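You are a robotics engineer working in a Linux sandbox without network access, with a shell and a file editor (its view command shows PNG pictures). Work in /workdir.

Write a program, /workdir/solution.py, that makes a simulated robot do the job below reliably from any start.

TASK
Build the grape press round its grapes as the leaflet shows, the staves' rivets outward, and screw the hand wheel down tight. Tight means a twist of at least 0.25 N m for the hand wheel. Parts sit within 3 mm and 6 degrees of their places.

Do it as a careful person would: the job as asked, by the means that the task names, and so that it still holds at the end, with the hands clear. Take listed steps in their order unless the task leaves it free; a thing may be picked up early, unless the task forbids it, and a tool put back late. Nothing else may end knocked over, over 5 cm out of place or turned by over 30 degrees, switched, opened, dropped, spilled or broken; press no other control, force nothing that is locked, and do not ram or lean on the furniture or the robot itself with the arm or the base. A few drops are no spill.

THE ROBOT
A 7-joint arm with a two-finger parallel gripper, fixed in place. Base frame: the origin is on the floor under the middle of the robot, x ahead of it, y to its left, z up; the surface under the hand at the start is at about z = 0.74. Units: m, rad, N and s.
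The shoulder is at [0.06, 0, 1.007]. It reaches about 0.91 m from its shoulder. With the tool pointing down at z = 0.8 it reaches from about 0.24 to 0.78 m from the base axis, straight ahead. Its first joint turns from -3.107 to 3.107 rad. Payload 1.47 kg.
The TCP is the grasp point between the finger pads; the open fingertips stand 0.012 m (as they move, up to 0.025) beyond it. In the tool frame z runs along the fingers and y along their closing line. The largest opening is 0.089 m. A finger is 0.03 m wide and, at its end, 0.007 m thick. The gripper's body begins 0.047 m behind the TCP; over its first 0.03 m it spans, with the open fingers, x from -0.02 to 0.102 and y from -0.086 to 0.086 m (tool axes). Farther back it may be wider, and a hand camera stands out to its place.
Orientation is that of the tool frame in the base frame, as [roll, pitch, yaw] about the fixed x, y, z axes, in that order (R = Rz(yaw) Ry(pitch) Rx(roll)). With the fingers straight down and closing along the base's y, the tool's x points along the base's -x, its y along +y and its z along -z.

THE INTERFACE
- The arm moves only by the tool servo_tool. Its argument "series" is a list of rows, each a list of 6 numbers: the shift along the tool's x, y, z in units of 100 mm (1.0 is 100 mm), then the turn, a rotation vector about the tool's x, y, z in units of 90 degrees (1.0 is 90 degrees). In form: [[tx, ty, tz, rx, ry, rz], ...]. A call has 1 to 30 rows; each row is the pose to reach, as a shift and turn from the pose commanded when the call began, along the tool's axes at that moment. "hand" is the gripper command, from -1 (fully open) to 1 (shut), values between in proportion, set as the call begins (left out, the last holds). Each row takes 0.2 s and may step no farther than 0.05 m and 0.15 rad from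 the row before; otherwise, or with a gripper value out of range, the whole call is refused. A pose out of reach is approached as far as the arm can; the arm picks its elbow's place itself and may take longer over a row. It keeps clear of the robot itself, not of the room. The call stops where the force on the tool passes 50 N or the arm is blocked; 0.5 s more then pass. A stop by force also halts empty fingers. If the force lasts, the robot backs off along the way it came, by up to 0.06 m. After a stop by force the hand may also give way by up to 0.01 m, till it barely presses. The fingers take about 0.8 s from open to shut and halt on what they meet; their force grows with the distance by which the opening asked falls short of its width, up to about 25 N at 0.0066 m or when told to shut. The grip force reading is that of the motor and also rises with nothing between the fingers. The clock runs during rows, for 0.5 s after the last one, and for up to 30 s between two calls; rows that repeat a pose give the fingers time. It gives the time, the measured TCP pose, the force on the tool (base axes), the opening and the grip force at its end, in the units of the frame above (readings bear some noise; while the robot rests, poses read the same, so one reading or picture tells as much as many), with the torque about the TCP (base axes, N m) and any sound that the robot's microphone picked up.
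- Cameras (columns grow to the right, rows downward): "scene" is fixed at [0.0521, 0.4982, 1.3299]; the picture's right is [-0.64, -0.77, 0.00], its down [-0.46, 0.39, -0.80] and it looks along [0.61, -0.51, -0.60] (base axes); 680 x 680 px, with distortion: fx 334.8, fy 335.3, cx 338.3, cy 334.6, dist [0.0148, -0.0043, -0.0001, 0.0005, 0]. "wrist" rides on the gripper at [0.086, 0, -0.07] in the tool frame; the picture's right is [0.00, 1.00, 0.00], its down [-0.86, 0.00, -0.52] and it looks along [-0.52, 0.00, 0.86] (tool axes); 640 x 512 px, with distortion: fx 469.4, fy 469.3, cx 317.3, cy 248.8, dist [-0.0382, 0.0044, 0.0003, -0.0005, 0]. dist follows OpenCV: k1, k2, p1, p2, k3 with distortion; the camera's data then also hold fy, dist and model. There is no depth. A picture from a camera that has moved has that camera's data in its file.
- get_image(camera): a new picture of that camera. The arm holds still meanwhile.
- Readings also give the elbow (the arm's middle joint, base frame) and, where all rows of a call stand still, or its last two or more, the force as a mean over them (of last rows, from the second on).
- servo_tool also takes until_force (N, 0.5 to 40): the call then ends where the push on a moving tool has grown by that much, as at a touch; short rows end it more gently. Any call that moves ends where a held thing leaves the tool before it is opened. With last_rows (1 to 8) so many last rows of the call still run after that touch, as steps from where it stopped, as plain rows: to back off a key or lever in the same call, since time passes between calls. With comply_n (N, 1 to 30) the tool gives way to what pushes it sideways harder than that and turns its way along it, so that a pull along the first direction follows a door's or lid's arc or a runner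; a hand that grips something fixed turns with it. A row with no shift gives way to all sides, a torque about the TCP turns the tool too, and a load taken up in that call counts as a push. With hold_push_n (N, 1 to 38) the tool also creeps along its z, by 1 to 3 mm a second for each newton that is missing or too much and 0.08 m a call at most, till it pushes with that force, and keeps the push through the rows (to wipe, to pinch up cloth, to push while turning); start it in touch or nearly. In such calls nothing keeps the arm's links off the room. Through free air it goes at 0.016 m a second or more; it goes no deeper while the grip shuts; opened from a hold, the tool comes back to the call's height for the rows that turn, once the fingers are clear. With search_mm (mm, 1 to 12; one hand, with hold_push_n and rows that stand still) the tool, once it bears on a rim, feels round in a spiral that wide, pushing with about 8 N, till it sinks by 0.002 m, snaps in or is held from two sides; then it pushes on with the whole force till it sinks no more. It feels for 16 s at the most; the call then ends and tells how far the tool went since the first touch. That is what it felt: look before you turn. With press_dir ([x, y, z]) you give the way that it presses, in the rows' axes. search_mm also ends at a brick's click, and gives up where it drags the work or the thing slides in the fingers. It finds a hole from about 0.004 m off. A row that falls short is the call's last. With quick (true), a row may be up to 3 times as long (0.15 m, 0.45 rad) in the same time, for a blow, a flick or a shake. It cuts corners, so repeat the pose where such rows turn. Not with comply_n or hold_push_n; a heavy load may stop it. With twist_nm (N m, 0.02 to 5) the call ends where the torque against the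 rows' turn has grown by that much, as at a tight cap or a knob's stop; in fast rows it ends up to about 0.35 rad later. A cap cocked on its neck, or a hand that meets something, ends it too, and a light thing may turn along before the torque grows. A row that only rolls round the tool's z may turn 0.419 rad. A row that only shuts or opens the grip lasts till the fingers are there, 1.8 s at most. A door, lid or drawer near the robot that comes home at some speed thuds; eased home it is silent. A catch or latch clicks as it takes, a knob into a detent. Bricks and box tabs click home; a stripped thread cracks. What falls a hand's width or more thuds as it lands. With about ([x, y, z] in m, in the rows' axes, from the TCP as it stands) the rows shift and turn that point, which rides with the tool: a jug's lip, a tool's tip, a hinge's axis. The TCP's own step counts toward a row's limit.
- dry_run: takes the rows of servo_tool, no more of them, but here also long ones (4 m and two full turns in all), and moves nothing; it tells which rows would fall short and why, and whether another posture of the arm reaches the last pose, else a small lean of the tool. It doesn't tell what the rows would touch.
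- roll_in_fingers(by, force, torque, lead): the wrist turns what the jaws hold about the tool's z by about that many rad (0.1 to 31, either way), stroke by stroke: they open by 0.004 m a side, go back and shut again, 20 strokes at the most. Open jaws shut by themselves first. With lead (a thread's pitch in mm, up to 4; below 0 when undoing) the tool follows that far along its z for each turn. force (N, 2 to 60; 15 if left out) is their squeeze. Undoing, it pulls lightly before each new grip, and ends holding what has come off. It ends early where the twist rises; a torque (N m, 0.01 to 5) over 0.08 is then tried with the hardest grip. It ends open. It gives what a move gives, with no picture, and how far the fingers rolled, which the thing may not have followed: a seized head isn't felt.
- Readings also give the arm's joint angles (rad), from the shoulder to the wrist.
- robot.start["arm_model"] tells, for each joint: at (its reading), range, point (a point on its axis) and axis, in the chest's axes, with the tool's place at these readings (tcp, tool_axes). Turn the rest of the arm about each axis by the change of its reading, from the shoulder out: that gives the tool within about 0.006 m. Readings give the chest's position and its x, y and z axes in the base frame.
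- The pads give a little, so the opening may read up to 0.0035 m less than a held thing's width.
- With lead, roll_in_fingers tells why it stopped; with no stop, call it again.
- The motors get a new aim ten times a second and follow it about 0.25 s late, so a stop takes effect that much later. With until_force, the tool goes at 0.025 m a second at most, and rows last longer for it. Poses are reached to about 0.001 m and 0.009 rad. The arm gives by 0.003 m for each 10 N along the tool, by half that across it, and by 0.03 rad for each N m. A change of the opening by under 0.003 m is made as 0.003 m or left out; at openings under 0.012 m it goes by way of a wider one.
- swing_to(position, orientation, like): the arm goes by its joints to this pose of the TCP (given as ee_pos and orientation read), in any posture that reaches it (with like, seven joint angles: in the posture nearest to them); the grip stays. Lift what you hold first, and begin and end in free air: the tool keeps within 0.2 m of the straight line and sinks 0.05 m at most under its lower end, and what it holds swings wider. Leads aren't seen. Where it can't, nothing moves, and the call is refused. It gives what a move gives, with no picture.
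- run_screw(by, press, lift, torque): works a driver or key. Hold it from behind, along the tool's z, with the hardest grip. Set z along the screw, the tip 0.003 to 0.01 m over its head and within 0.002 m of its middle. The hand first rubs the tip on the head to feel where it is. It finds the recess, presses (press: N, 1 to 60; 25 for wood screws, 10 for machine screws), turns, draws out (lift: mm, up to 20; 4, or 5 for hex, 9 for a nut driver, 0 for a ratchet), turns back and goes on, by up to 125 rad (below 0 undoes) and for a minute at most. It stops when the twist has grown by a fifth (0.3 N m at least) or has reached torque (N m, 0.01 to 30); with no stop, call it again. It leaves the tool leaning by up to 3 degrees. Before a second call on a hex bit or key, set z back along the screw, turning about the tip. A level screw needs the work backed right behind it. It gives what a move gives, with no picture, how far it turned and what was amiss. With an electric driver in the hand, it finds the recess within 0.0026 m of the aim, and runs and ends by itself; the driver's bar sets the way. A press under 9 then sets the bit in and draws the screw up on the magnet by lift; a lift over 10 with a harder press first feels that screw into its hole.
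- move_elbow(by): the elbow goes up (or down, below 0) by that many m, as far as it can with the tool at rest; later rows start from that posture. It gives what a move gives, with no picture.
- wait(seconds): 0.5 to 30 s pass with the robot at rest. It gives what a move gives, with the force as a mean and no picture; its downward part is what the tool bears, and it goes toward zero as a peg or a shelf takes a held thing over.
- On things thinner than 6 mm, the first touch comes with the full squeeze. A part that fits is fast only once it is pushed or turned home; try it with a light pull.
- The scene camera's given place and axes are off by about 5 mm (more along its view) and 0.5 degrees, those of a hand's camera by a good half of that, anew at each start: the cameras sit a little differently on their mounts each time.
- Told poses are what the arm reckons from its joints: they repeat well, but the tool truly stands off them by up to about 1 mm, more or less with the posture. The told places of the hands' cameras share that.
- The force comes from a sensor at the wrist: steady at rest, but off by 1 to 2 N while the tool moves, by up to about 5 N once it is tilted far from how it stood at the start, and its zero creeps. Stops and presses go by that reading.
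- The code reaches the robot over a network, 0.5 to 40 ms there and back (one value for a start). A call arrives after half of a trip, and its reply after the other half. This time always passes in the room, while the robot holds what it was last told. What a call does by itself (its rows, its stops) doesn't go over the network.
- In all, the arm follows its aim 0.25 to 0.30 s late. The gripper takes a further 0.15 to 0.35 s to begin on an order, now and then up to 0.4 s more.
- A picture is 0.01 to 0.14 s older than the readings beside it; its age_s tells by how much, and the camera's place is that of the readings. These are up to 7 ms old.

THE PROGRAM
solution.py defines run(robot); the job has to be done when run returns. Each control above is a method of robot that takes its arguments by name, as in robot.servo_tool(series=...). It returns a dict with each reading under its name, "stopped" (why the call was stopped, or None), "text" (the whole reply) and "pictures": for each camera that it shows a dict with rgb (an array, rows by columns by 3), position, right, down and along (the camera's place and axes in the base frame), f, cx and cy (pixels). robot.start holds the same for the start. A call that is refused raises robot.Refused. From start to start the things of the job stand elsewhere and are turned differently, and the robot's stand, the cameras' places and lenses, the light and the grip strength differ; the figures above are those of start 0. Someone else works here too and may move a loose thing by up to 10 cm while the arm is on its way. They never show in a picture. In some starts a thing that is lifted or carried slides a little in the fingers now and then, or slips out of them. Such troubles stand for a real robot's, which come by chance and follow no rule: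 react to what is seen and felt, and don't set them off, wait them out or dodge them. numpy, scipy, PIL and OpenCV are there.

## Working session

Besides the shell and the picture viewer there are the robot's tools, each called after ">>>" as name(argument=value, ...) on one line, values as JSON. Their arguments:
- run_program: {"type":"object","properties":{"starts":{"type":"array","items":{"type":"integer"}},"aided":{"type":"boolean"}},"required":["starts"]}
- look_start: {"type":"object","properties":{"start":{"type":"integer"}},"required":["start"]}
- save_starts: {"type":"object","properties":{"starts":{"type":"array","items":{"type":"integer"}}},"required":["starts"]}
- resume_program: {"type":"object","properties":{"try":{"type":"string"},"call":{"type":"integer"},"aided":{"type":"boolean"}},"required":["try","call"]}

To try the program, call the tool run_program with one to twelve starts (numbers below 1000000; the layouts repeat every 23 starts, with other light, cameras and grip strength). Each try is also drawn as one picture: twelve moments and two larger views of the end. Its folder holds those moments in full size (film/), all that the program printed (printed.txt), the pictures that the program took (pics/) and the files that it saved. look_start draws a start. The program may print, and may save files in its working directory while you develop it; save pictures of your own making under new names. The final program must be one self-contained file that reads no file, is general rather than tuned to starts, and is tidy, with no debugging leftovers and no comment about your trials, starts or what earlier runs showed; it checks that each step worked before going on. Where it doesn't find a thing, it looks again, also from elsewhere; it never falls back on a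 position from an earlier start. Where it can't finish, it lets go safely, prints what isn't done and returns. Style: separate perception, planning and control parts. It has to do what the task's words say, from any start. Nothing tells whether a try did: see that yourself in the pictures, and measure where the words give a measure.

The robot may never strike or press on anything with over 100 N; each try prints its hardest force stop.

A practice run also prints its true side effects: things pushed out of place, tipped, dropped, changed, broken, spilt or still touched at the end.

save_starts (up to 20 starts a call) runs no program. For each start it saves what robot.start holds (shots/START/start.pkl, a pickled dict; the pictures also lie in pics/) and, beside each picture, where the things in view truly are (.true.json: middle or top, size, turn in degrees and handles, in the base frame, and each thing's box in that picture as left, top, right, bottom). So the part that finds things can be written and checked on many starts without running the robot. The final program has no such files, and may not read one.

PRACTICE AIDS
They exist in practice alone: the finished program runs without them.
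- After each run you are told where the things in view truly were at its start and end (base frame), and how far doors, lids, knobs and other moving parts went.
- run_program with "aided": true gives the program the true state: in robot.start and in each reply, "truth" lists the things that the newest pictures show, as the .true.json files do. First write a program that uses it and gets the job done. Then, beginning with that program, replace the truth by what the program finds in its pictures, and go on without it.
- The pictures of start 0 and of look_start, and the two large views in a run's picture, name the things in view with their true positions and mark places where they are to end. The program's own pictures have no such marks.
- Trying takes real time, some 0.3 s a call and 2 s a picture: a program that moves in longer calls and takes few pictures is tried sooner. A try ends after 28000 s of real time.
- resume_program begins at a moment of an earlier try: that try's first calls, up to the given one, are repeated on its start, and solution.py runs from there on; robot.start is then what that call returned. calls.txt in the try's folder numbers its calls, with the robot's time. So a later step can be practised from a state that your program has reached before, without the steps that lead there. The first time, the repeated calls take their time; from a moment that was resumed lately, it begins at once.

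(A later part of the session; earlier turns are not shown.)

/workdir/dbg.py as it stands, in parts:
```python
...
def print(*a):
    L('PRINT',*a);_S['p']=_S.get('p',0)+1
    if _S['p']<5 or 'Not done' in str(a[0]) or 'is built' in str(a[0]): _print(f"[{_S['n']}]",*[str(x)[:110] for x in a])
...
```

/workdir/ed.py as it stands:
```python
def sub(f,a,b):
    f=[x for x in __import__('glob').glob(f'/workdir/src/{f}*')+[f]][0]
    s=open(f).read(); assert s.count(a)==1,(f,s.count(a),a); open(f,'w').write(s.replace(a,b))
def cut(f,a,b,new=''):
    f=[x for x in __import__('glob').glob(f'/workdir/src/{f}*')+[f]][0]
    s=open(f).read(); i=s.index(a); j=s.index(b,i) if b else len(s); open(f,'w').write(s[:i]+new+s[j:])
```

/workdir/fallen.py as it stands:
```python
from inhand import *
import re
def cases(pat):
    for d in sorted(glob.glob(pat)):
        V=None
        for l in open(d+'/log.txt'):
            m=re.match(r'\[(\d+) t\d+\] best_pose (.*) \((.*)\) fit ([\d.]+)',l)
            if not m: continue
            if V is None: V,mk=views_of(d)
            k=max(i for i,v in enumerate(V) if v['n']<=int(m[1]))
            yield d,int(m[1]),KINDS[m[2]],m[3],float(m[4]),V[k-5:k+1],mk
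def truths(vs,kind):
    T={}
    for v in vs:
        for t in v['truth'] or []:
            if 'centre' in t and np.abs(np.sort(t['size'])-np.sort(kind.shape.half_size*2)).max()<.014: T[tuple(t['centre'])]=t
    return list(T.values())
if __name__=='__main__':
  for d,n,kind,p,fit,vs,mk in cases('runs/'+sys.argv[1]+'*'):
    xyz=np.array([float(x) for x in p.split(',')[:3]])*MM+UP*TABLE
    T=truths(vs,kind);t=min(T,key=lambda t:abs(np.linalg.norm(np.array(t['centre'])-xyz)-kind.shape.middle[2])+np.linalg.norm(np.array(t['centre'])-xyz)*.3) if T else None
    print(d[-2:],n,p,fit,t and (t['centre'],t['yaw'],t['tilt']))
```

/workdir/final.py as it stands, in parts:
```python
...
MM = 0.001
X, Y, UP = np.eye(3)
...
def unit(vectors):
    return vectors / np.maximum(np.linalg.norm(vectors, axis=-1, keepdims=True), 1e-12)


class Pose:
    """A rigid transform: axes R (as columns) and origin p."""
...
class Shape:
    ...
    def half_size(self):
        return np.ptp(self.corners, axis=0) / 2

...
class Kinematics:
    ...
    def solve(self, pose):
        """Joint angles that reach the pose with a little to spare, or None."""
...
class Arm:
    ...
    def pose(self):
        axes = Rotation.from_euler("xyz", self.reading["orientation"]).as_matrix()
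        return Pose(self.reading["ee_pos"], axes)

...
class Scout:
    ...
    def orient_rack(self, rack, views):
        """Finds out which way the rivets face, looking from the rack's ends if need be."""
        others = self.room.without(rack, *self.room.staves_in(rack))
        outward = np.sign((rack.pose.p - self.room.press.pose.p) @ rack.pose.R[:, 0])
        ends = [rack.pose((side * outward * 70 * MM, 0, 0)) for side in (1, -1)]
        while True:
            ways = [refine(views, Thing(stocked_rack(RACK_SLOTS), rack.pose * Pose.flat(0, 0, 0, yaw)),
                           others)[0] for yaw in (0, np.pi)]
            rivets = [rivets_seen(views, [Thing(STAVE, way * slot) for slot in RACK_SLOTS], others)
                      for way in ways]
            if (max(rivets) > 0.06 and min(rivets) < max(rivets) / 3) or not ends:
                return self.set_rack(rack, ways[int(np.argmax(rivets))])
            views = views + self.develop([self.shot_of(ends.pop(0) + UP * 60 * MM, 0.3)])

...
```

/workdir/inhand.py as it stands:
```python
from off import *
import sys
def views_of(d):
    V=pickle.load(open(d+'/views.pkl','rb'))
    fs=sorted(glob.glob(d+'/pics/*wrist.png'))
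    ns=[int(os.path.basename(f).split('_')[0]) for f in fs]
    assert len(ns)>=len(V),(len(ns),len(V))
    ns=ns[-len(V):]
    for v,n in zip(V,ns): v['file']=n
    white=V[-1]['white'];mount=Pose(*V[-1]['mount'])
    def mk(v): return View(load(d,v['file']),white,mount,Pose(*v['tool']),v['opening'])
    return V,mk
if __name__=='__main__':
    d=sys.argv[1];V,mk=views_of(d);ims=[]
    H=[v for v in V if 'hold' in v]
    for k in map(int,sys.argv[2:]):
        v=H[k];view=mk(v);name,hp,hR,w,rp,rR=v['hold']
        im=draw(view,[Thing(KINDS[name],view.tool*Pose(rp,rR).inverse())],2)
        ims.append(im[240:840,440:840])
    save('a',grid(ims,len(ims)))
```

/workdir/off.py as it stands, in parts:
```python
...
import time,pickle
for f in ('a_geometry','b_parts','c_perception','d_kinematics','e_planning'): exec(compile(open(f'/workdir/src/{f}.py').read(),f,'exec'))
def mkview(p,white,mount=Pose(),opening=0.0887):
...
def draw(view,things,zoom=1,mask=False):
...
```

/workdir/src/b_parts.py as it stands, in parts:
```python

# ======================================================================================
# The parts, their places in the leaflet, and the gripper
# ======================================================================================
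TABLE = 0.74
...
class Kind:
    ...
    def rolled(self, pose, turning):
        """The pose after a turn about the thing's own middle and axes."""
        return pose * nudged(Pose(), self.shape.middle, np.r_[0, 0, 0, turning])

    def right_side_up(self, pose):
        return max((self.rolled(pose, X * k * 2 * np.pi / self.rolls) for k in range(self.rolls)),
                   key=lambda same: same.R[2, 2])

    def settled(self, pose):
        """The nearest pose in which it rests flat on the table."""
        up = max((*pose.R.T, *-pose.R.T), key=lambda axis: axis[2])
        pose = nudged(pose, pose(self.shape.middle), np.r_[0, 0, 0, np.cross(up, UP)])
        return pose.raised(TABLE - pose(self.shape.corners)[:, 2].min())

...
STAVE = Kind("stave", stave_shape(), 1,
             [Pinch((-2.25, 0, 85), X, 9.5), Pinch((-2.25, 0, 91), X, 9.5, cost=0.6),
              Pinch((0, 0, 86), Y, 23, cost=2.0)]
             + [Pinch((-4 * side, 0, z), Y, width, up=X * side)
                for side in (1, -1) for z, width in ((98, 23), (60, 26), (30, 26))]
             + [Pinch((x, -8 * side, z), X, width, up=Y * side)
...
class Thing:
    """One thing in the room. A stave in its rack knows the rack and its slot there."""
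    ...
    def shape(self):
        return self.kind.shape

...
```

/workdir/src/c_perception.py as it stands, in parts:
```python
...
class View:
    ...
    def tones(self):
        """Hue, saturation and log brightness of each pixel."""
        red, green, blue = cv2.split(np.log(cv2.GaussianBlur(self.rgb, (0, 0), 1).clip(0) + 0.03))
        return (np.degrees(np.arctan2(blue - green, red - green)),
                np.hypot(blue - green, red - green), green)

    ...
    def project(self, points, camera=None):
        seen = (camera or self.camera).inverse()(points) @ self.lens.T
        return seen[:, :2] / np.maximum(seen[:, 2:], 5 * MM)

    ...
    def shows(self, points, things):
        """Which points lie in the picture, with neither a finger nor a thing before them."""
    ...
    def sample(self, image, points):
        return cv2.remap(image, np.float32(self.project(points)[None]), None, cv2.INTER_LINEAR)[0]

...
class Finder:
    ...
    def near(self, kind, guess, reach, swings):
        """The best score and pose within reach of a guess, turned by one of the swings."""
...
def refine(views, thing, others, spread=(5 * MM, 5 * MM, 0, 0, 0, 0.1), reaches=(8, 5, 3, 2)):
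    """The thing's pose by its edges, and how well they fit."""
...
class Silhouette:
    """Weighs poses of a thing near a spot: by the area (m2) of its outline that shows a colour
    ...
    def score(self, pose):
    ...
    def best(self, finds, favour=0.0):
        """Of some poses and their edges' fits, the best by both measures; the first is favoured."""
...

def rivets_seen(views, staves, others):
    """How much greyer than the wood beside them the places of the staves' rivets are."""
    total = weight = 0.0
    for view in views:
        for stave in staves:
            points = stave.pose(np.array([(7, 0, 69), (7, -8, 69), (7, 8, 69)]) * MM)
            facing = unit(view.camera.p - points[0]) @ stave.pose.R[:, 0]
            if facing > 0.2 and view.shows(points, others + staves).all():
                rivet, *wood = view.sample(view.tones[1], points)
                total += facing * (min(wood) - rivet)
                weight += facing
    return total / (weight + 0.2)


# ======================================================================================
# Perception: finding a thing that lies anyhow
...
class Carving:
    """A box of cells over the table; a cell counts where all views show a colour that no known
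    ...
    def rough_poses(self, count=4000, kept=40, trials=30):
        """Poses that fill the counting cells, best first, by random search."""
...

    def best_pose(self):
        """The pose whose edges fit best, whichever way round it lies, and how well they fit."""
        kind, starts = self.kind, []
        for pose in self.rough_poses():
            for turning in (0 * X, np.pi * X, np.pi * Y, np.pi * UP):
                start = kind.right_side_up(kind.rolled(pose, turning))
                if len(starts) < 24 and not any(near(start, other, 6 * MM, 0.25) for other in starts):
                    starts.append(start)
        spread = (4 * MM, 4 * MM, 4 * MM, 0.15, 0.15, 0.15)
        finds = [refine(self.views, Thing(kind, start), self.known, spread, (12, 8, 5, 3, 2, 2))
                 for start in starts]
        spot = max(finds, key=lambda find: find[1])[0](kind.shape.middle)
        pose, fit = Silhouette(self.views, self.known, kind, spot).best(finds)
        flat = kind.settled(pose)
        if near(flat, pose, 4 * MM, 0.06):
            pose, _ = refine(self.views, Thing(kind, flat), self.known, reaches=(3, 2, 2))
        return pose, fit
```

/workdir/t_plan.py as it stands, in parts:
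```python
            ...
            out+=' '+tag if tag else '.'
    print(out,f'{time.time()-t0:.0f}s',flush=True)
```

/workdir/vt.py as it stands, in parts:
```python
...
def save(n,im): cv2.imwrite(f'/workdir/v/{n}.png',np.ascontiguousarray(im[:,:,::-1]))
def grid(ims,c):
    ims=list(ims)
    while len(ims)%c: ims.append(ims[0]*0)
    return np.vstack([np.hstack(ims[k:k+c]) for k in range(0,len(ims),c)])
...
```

```bash
cd /workdir && cat > t8.py <<'E'
from fallen import *
ims=[];sel=sys.argv[2:]
for i,(d,n,kind,p,fit,vs,mk) in enumerate(cases('runs/'+sys.argv[1]+'*')):
    if sel and f'{d[-2:]}:{n}' not in sel: continue
    xyz=np.array([float(x) for x in p.split(',')[:3]])*MM+UP*TABLE
    views=[mk(v) for v in vs];things=[Thing(KINDS[a],Pose(b,c)) for a,b,c,_ in vs[-1]['things']]
    A=sum(np.eye(3)-np.outer(v.camera.R[:,2],v.camera.R[:,2]) for v in views);spot=np.linalg.solve(A,sum((np.eye(3)-np.outer(v.camera.R[:,2],v.camera.R[:,2]))@v.camera.p for v in views))
    things=[t for t in things if t.kind is not kind or t.kind is STAVE and np.linalg.norm(t.middle-spot)>.012]
    t0=time.time();pose,f=Carving(views,things,kind,spot,.17,3*MM).best_pose();m=pose(kind.shape.middle)
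    T=truths(vs,kind);t=min(T,key=lambda t:np.linalg.norm(t['centre']-m)) if T else None
    print(d[-2:],n,fmt(pose),f'tilt {np.degrees(np.arccos(pose.R[2,2])):.0f} x{pose.R[2,0]:.1f} fit {f:.2f}',t and (((m-t['centre'])*1e3).round().tolist(),t['tilt']),f'{time.time()-t0:.0f}s')
    v=max(views,key=lambda v:v.shows(pose(kind.shape.core),things).mean()*np.linalg.norm(np.cross(unit(m-v.camera.p),pose.R[:,2]))*(1.2-abs(unit(m-v.camera.p)@pose.R[:,0])*.5))
    u=(v.project(m[None])[0]*2).astype(int);im=np.pad(draw(v,[Thing(kind,pose)],2),((180,180),(180,180),(0,0)));u=np.clip(u,0,[1280,1024])
    im=im[u[1]:u[1]+360,u[0]:u[0]+360].copy();cv2.putText(im,f'{d[-2:]}:{n}',(4,20),0,.6,(255,255,0),2);ims.append(im)
save('a',grid(ims,min(len(ims),6)))
E
OMP_NUM_THREADS=1 timeout 570 python3 t8.py 020 55:318 61:137 61:577 61:818 62:251 64:176 64:356 64:425 64:459 65:177 66:148 66:253 66:804 67:224 67:452 61:644 64:310 63:148
```

```text
55 318 (517.7,-156.5,13.0,-119.9) tilt 90 x-0.0 fit 0.86 ([1.0, 0.0, 0.0], 90) 3s
61 137 (607.3,-168.8,7.0,-93.0) tilt 90 x-1.0 fit 0.69 ([-1.0, 0.0, 0.0], 90) 3s
61 577 (381.5,-79.2,6.6,28.9) tilt 87 x-1.0 fit 0.73 ([-0.0, 0.0, 2.0], 90) 3s
61 644 (652.3,90.4,13.0,179.8) tilt 90 x-0.0 fit 0.88 ([-1.0, -1.0, 0.0], 90) 2s
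61 818 (531.9,225.8,37.1,34.5) tilt 106 x-1.0 fit 0.77 ([-1.0, -0.0, -1.0], 106) 3s
62 251 (490.2,-225.0,13.8,8.8) tilt 78 x-0.1 fit 0.71 ([-1.0, 0.0, 2.0], 79) 2s
63 148 (621.3,118.9,13.3,119.2) tilt 0 x-0.0 fit 0.63 ([-0.0, 1.0, 1.0], 0) 2s
64 176 (427.2,-250.0,13.0,-120.8) tilt 81 x0.0 fit 0.80 ([-1.0, -0.0, 1.0], 81) 3s
64 310 (632.1,61.5,13.0,9.4) tilt 90 x-0.0 fit 0.92 ([0.0, -1.0, 0.0], 90) 3s
64 356 (432.4,-261.8,13.1,-80.2) tilt 75 x0.0 fit 0.92 ([1.0, -0.0, 1.0], 76) 2s
64 425 (526.4,275.2,0.0,119.4) tilt nan x-0.0 fit 0.63 ([0.0, -1.0, 0.0], 0) 2s
64 459 (522.4,288.4,7.0,161.0) tilt 90 x-1.0 fit 0.85 ([-1.0, -0.0, 0.0], 90) 3s
65 177 (492.9,-218.2,13.0,75.3) tilt 90 x-0.0 fit 0.91 ([1.0, -0.0, 0.0], 90) 3s
66 148 (508.1,-124.3,9.0,-1.4) tilt 88 x-1.0 fit 0.88 ([0.0, -0.0, 1.0], 90) 3s
66 253 (438.2,118.6,13.0,117.8) tilt 90 x0.0 fit 0.88 ([-0.0, -1.0, 0.0], 90) 2s
66 804 (452.1,161.4,3.8,-137.8) tilt 81 x-0.5 fit 0.48 ([-0.0, 1.0, 5.0], 90) 3s
67 224 (464.0,79.6,7.0,-14.4) tilt 90 x-1.0 fit 0.73 ([0.0, -1.0, 0.0], 90) 3s
67 452 (439.5,95.7,0.0,95.6) tilt 0 x0.0 fit 0.67 ([1.0, -0.0, 0.0], 0) 2s/workdir/t8.py:11: RuntimeWarning: invalid value encountered in arccos
  print(d[-2:],n,fmt(pose),f'tilt {np.degrees(np.arccos(pose.R[2,2])):.0f} x{pose.R[2,0]:.1f} fit {f:.2f}',t and (((m-t['centre'])*1e3).round().tolist(),t['tilt']),f'{time.time()-t0:.0f}s')
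```

View /workdir/v/a.png

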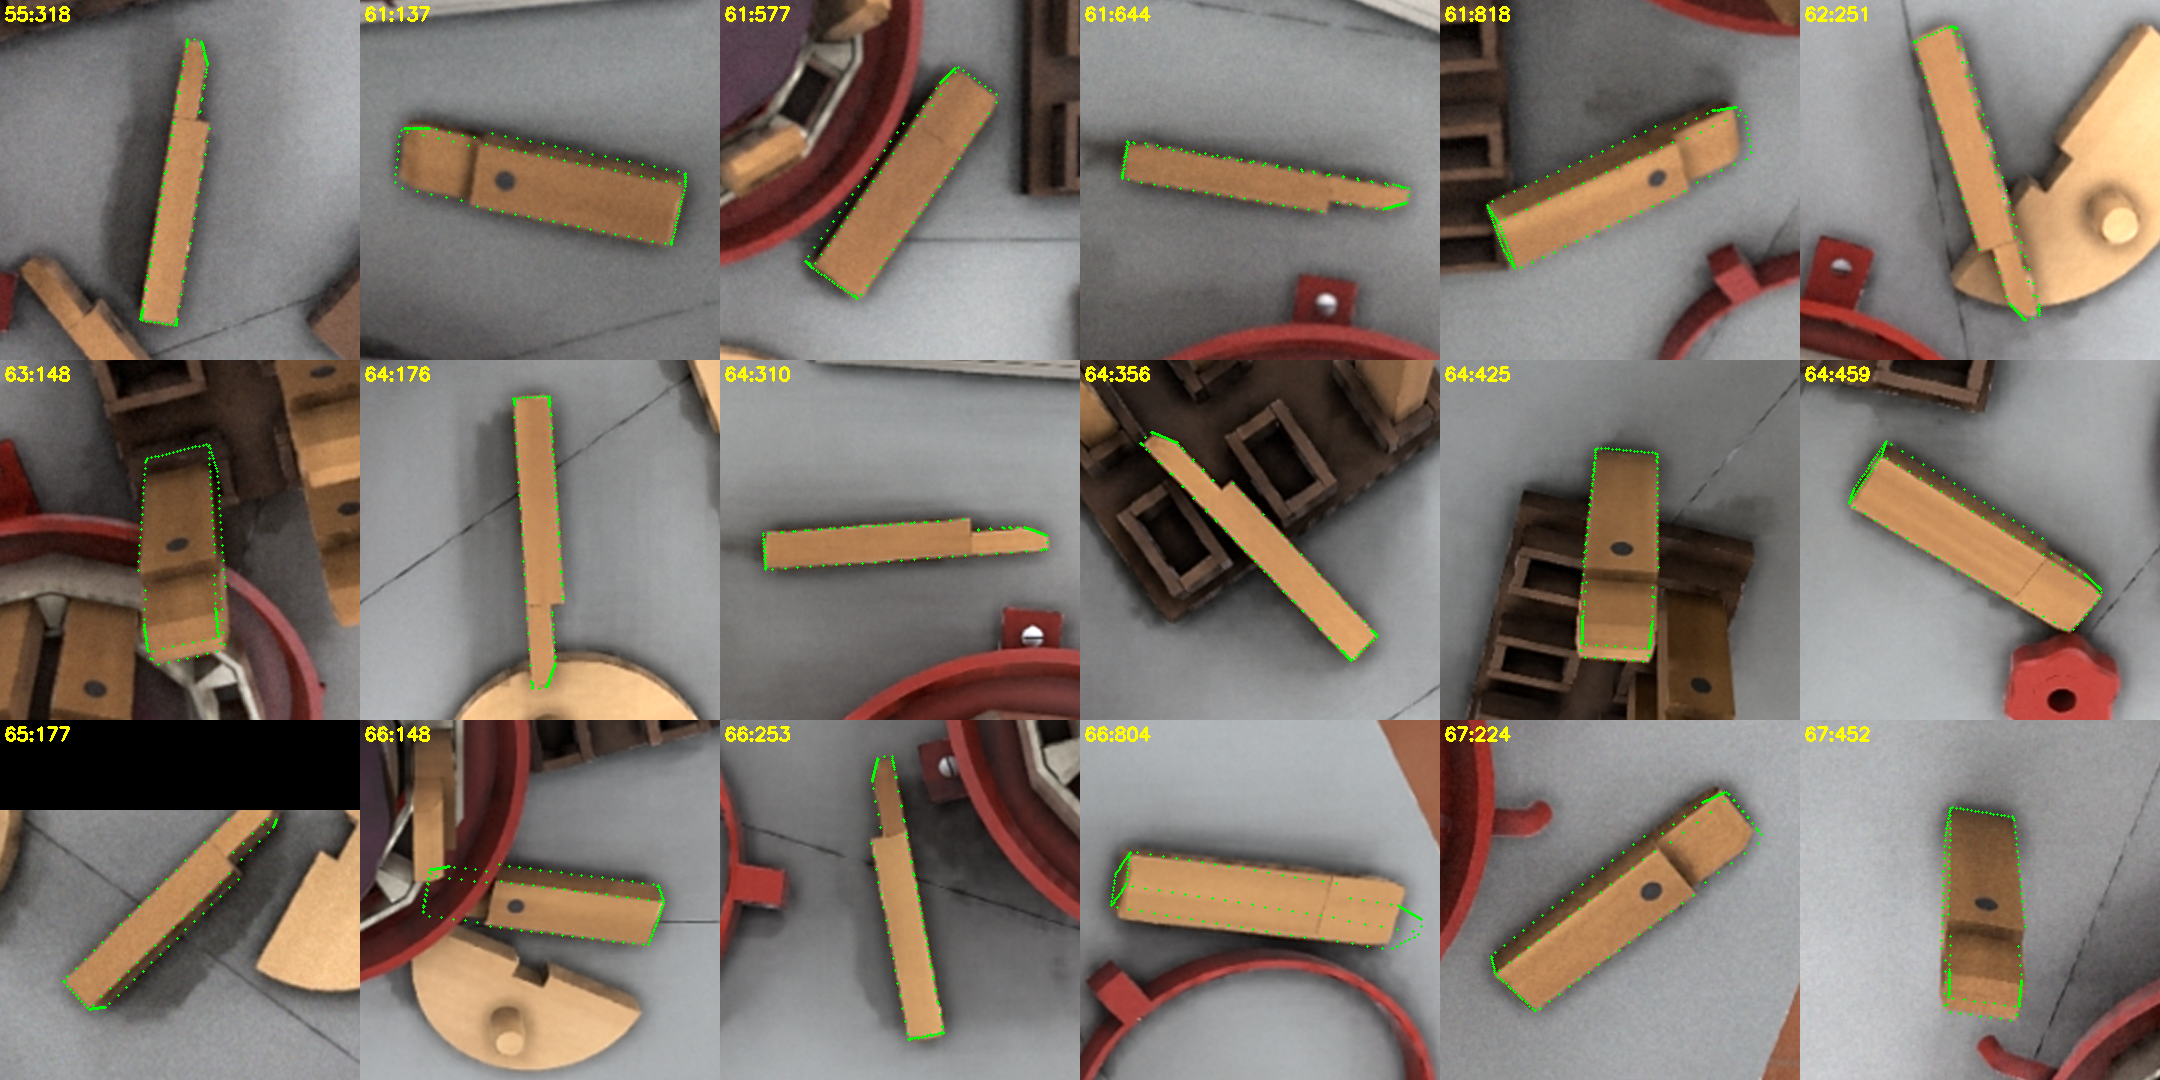

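```bash
cd /workdir && cp -r src /tmp/src_bak2 && python3 - <<'E'
from ed import *
# ---------- perception
cut('c_perception','def rivets_seen','# ======================================================================================\n# Perception: finding a thing that lies','''def rivets_seen(views, staves, others):
    """Over 0 where the staves' rivets show as grey spots, under 0 where they ought to but don't."""
    total = weight = 0.0
    for view in views:
        for stave in staves:
            points = stave.pose(np.array([(7, 0, 69), (7, -8, 69), (7, 8, 69)]) * MM)
            facing = unit(view.camera.p - points[0]) @ stave.pose.R[:, 0]
            if facing > 0.2 and view.shows(points, others + staves).all():
                rivet, *wood = view.sample(view.tones[1], points)
                total += facing * (min(wood) - rivet - 0.04)
                weight += facing
    return total / (weight + 0.2)


''')
cut('c_perception','    def best_pose(self):',None,'''    def starting_poses(self):
        """The rough poses every way round; the best of them also as they would lie flat."""
        kind, starts = self.kind, []
        poses = self.rough_poses()
        quarter = np.eye(3)[kind.shape.half_size.argmax()] * np.pi / 2
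        flat = [kind.settled(kind.rolled(poses[0], quarter * k)) for k in (0, 1)]
        for pose, turning in product(flat + poses, (0 * X, np.pi * X, np.pi * Y, np.pi * UP)):
            start = kind.right_side_up(kind.rolled(pose, turning))
            if not any(near(start, other, 6 * MM, 0.25) for other in starts):
                starts.append(start)
        return starts[:36]

    def best_pose(self):
        """The pose that fits the pictures best, and how well its edges fit."""
        kind, views, known = self.kind, self.views, self.known

        def fitted(start):
            spread = (4 * MM, 4 * MM, 4 * MM, 0.15, 0.15, 0.15)
            return refine(views, Thing(kind, start), known, spread, (12, 8, 5, 3, 2, 2))

        finds = [fitted(start) for start in self.starting_poses()]
        spot = max(finds, key=lambda find: find[1])[0](kind.shape.middle)
        pose, fit = Silhouette(views, known, kind, spot).best(finds)
        if kind is STAVE:
            other, _ = fitted(kind.rolled(pose, np.pi * UP))
            rivets = [rivets_seen(views, [Thing(kind, way)], known) for way in (pose, other)]
            pose = other if rivets[1] > rivets[0] + 0.02 else pose
        if near(kind.settled(pose), pose, 4 * MM, 0.06):
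            pose, _ = refine(views, Thing(kind, kind.settled(pose)), known, reaches=(3, 2, 2))
        return pose, fit
''')
sub('g_scout','''            if (max(rivets) > 0.06 and min(rivets) < max(rivets) / 3) or not ends:''','''            if (max(rivets) > 0.02 and min(rivets) < 0.01) or not ends:''')
E
OMP_NUM_THREADS=1 timeout 570 python3 t8.py 020 55:318 61:137 61:577 61:818 62:251  64:425 64:459  66:148  66:804 67:224 67:452 63:148 2>/dev/null
```

```text
55 318 (517.7,-156.5,13.0,-119.9) tilt 90 x-0.0 fit 0.86 ([1.0, 0.0, 0.0], 90) 4s
61 137 (606.9,-168.8,7.0,171.4) tilt 90 x1.0 fit 0.74 ([-1.0, -0.0, 0.0], 90) 4s
61 577 (381.1,-79.4,7.0,43.7) tilt 90 x-1.0 fit 0.80 ([-1.0, -0.0, 0.0], 90) 3s
61 818 (532.1,225.7,37.2,-143.5) tilt 106 x1.0 fit 0.77 ([-1.0, -0.0, -0.0], 106) 6s
62 251 (490.1,-225.0,14.1,-171.4) tilt 78 x0.1 fit 0.86 ([-1.0, 0.0, 1.0], 79) 3s
63 148 (621.3,118.9,13.3,119.2) tilt 0 x-0.0 fit 0.63 ([-0.0, 1.0, 1.0], 0) 3s
64 425 (526.4,275.2,0.0,119.4) tilt 0 x-0.0 fit 0.64 ([0.0, -1.0, 0.0], 0) 2s
64 459 (522.4,288.5,7.0,-172.6) tilt 90 x-1.0 fit 0.84 ([-1.0, -0.0, 0.0], 90) 4s
66 148 (508.2,-124.4,9.1,178.5) tilt 89 x1.0 fit 0.91 ([-0.0, -0.0, 1.0], 90) 3s
66 804 (452.1,161.4,3.8,-137.8) tilt 81 x-0.5 fit 0.48 ([-0.0, 1.0, 5.0], 90) 4s
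67 224 (464.1,79.6,7.0,-119.1) tilt 90 x1.0 fit 0.73 ([0.0, -1.0, 0.0], 90) 4s
67 452 (439.5,95.7,0.0,95.6) tilt 0 x0.0 fit 0.67 ([1.0, -0.0, 0.0], 0) 3s
```

```bash
cd /workdir && cat > q.py <<'E'
from fallen import *
for d,n,kind,p,fit,vs,mk in cases('runs/020_start66'):
    if n!=804: continue
    views=[mk(v) for v in vs];things=[Thing(KINDS[a],Pose(b,c)) for a,b,c,_ in vs[-1]['things']]
    A=sum(np.eye(3)-np.outer(v.camera.R[:,2],v.camera.R[:,2]) for v in views);spot=np.linalg.solve(A,sum((np.eye(3)-np.outer(v.camera.R[:,2],v.camera.R[:,2]))@v.camera.p for v in views))
    C=Carving(views,things,kind,spot,.17,3*MM);S=Silhouette(views,things,kind,np.array([.412,.197,.747]));print(spot)
    for s in C.starting_poses()[:12]:
        p,f=refine(views,Thing(kind,s),things,(4*MM,4*MM,4*MM,.15,.15,.15),(12,8,5,3,2,2));print(fmt(s),s.R[2].round(2),fmt(p),p.R[2].round(2),round(f,2),round(S.score(p)*1e6))
    save('a',grid([draw(v,[Thing(kind,p)]) for v in views],3))
E
python3 q.py
```

```text
[0.5661 0.1156 0.7861]
(395.1,220.6,13.0,-134.6) [-0. -1.  0.] (388.8,219.1,5.2,-130.9) [ 0.37 -0.93  0.  ] 0.25 1628
(473.4,143.3,13.3,-134.6) [-0.  1. -0.] (474.4,144.5,4.4,-131.0) [0.36 0.93 0.02] 0.21 1076
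(473.4,143.3,13.3,45.4) [ 0. -1. -0.] (463.0,147.7,18.5,38.8) [-0.34 -0.93 -0.14] 0.28 1579
(395.1,220.6,13.0,45.4) [0. 1. 0.] (388.8,219.1,5.2,49.2) [-0.37  0.93  0.  ] 0.21 1636
(395.1,220.6,7.0,-30.0) [-1.  0.  0.] (392.3,213.7,7.5,-124.1) [-1. -0.  0.] 0.36 1726
(473.4,143.3,7.3,-30.0) [-1. -0. -0.] (470.3,146.9,6.9,-162.9) [-1.    0.02  0.01] 0.39 1869
(473.4,143.3,7.3,150.0) [ 1.  0. -0.] (472.8,144.2,7.1,-80.6) [1.   0.01 0.01] 0.24 1551
(395.1,220.6,7.0,150.0) [ 1. -0.  0.] (392.4,213.7,7.5,66.9) [1. 0. 0.] 0.29 1671
(396.8,219.6,10.8,-134.1) [-0.07 -0.96  0.26] (389.9,220.5,18.7,-130.7) [-0.15 -0.99 -0.  ] 0.28 1896
(471.7,144.2,38.9,-134.1) [-0.07  0.96 -0.26] (470.9,139.1,32.3,-139.1) [ 0.27  0.93 -0.24] 0.18 1096
(471.7,144.2,38.9,45.9) [ 0.07 -0.96 -0.26] (458.8,150.0,28.7,36.8) [-0.3  -0.93 -0.23] 0.26 1745
(396.8,219.6,10.8,45.9) [0.07 0.96 0.26] (390.3,220.3,18.5,49.3) [0.15 0.99 0.01] 0.23 1874
```

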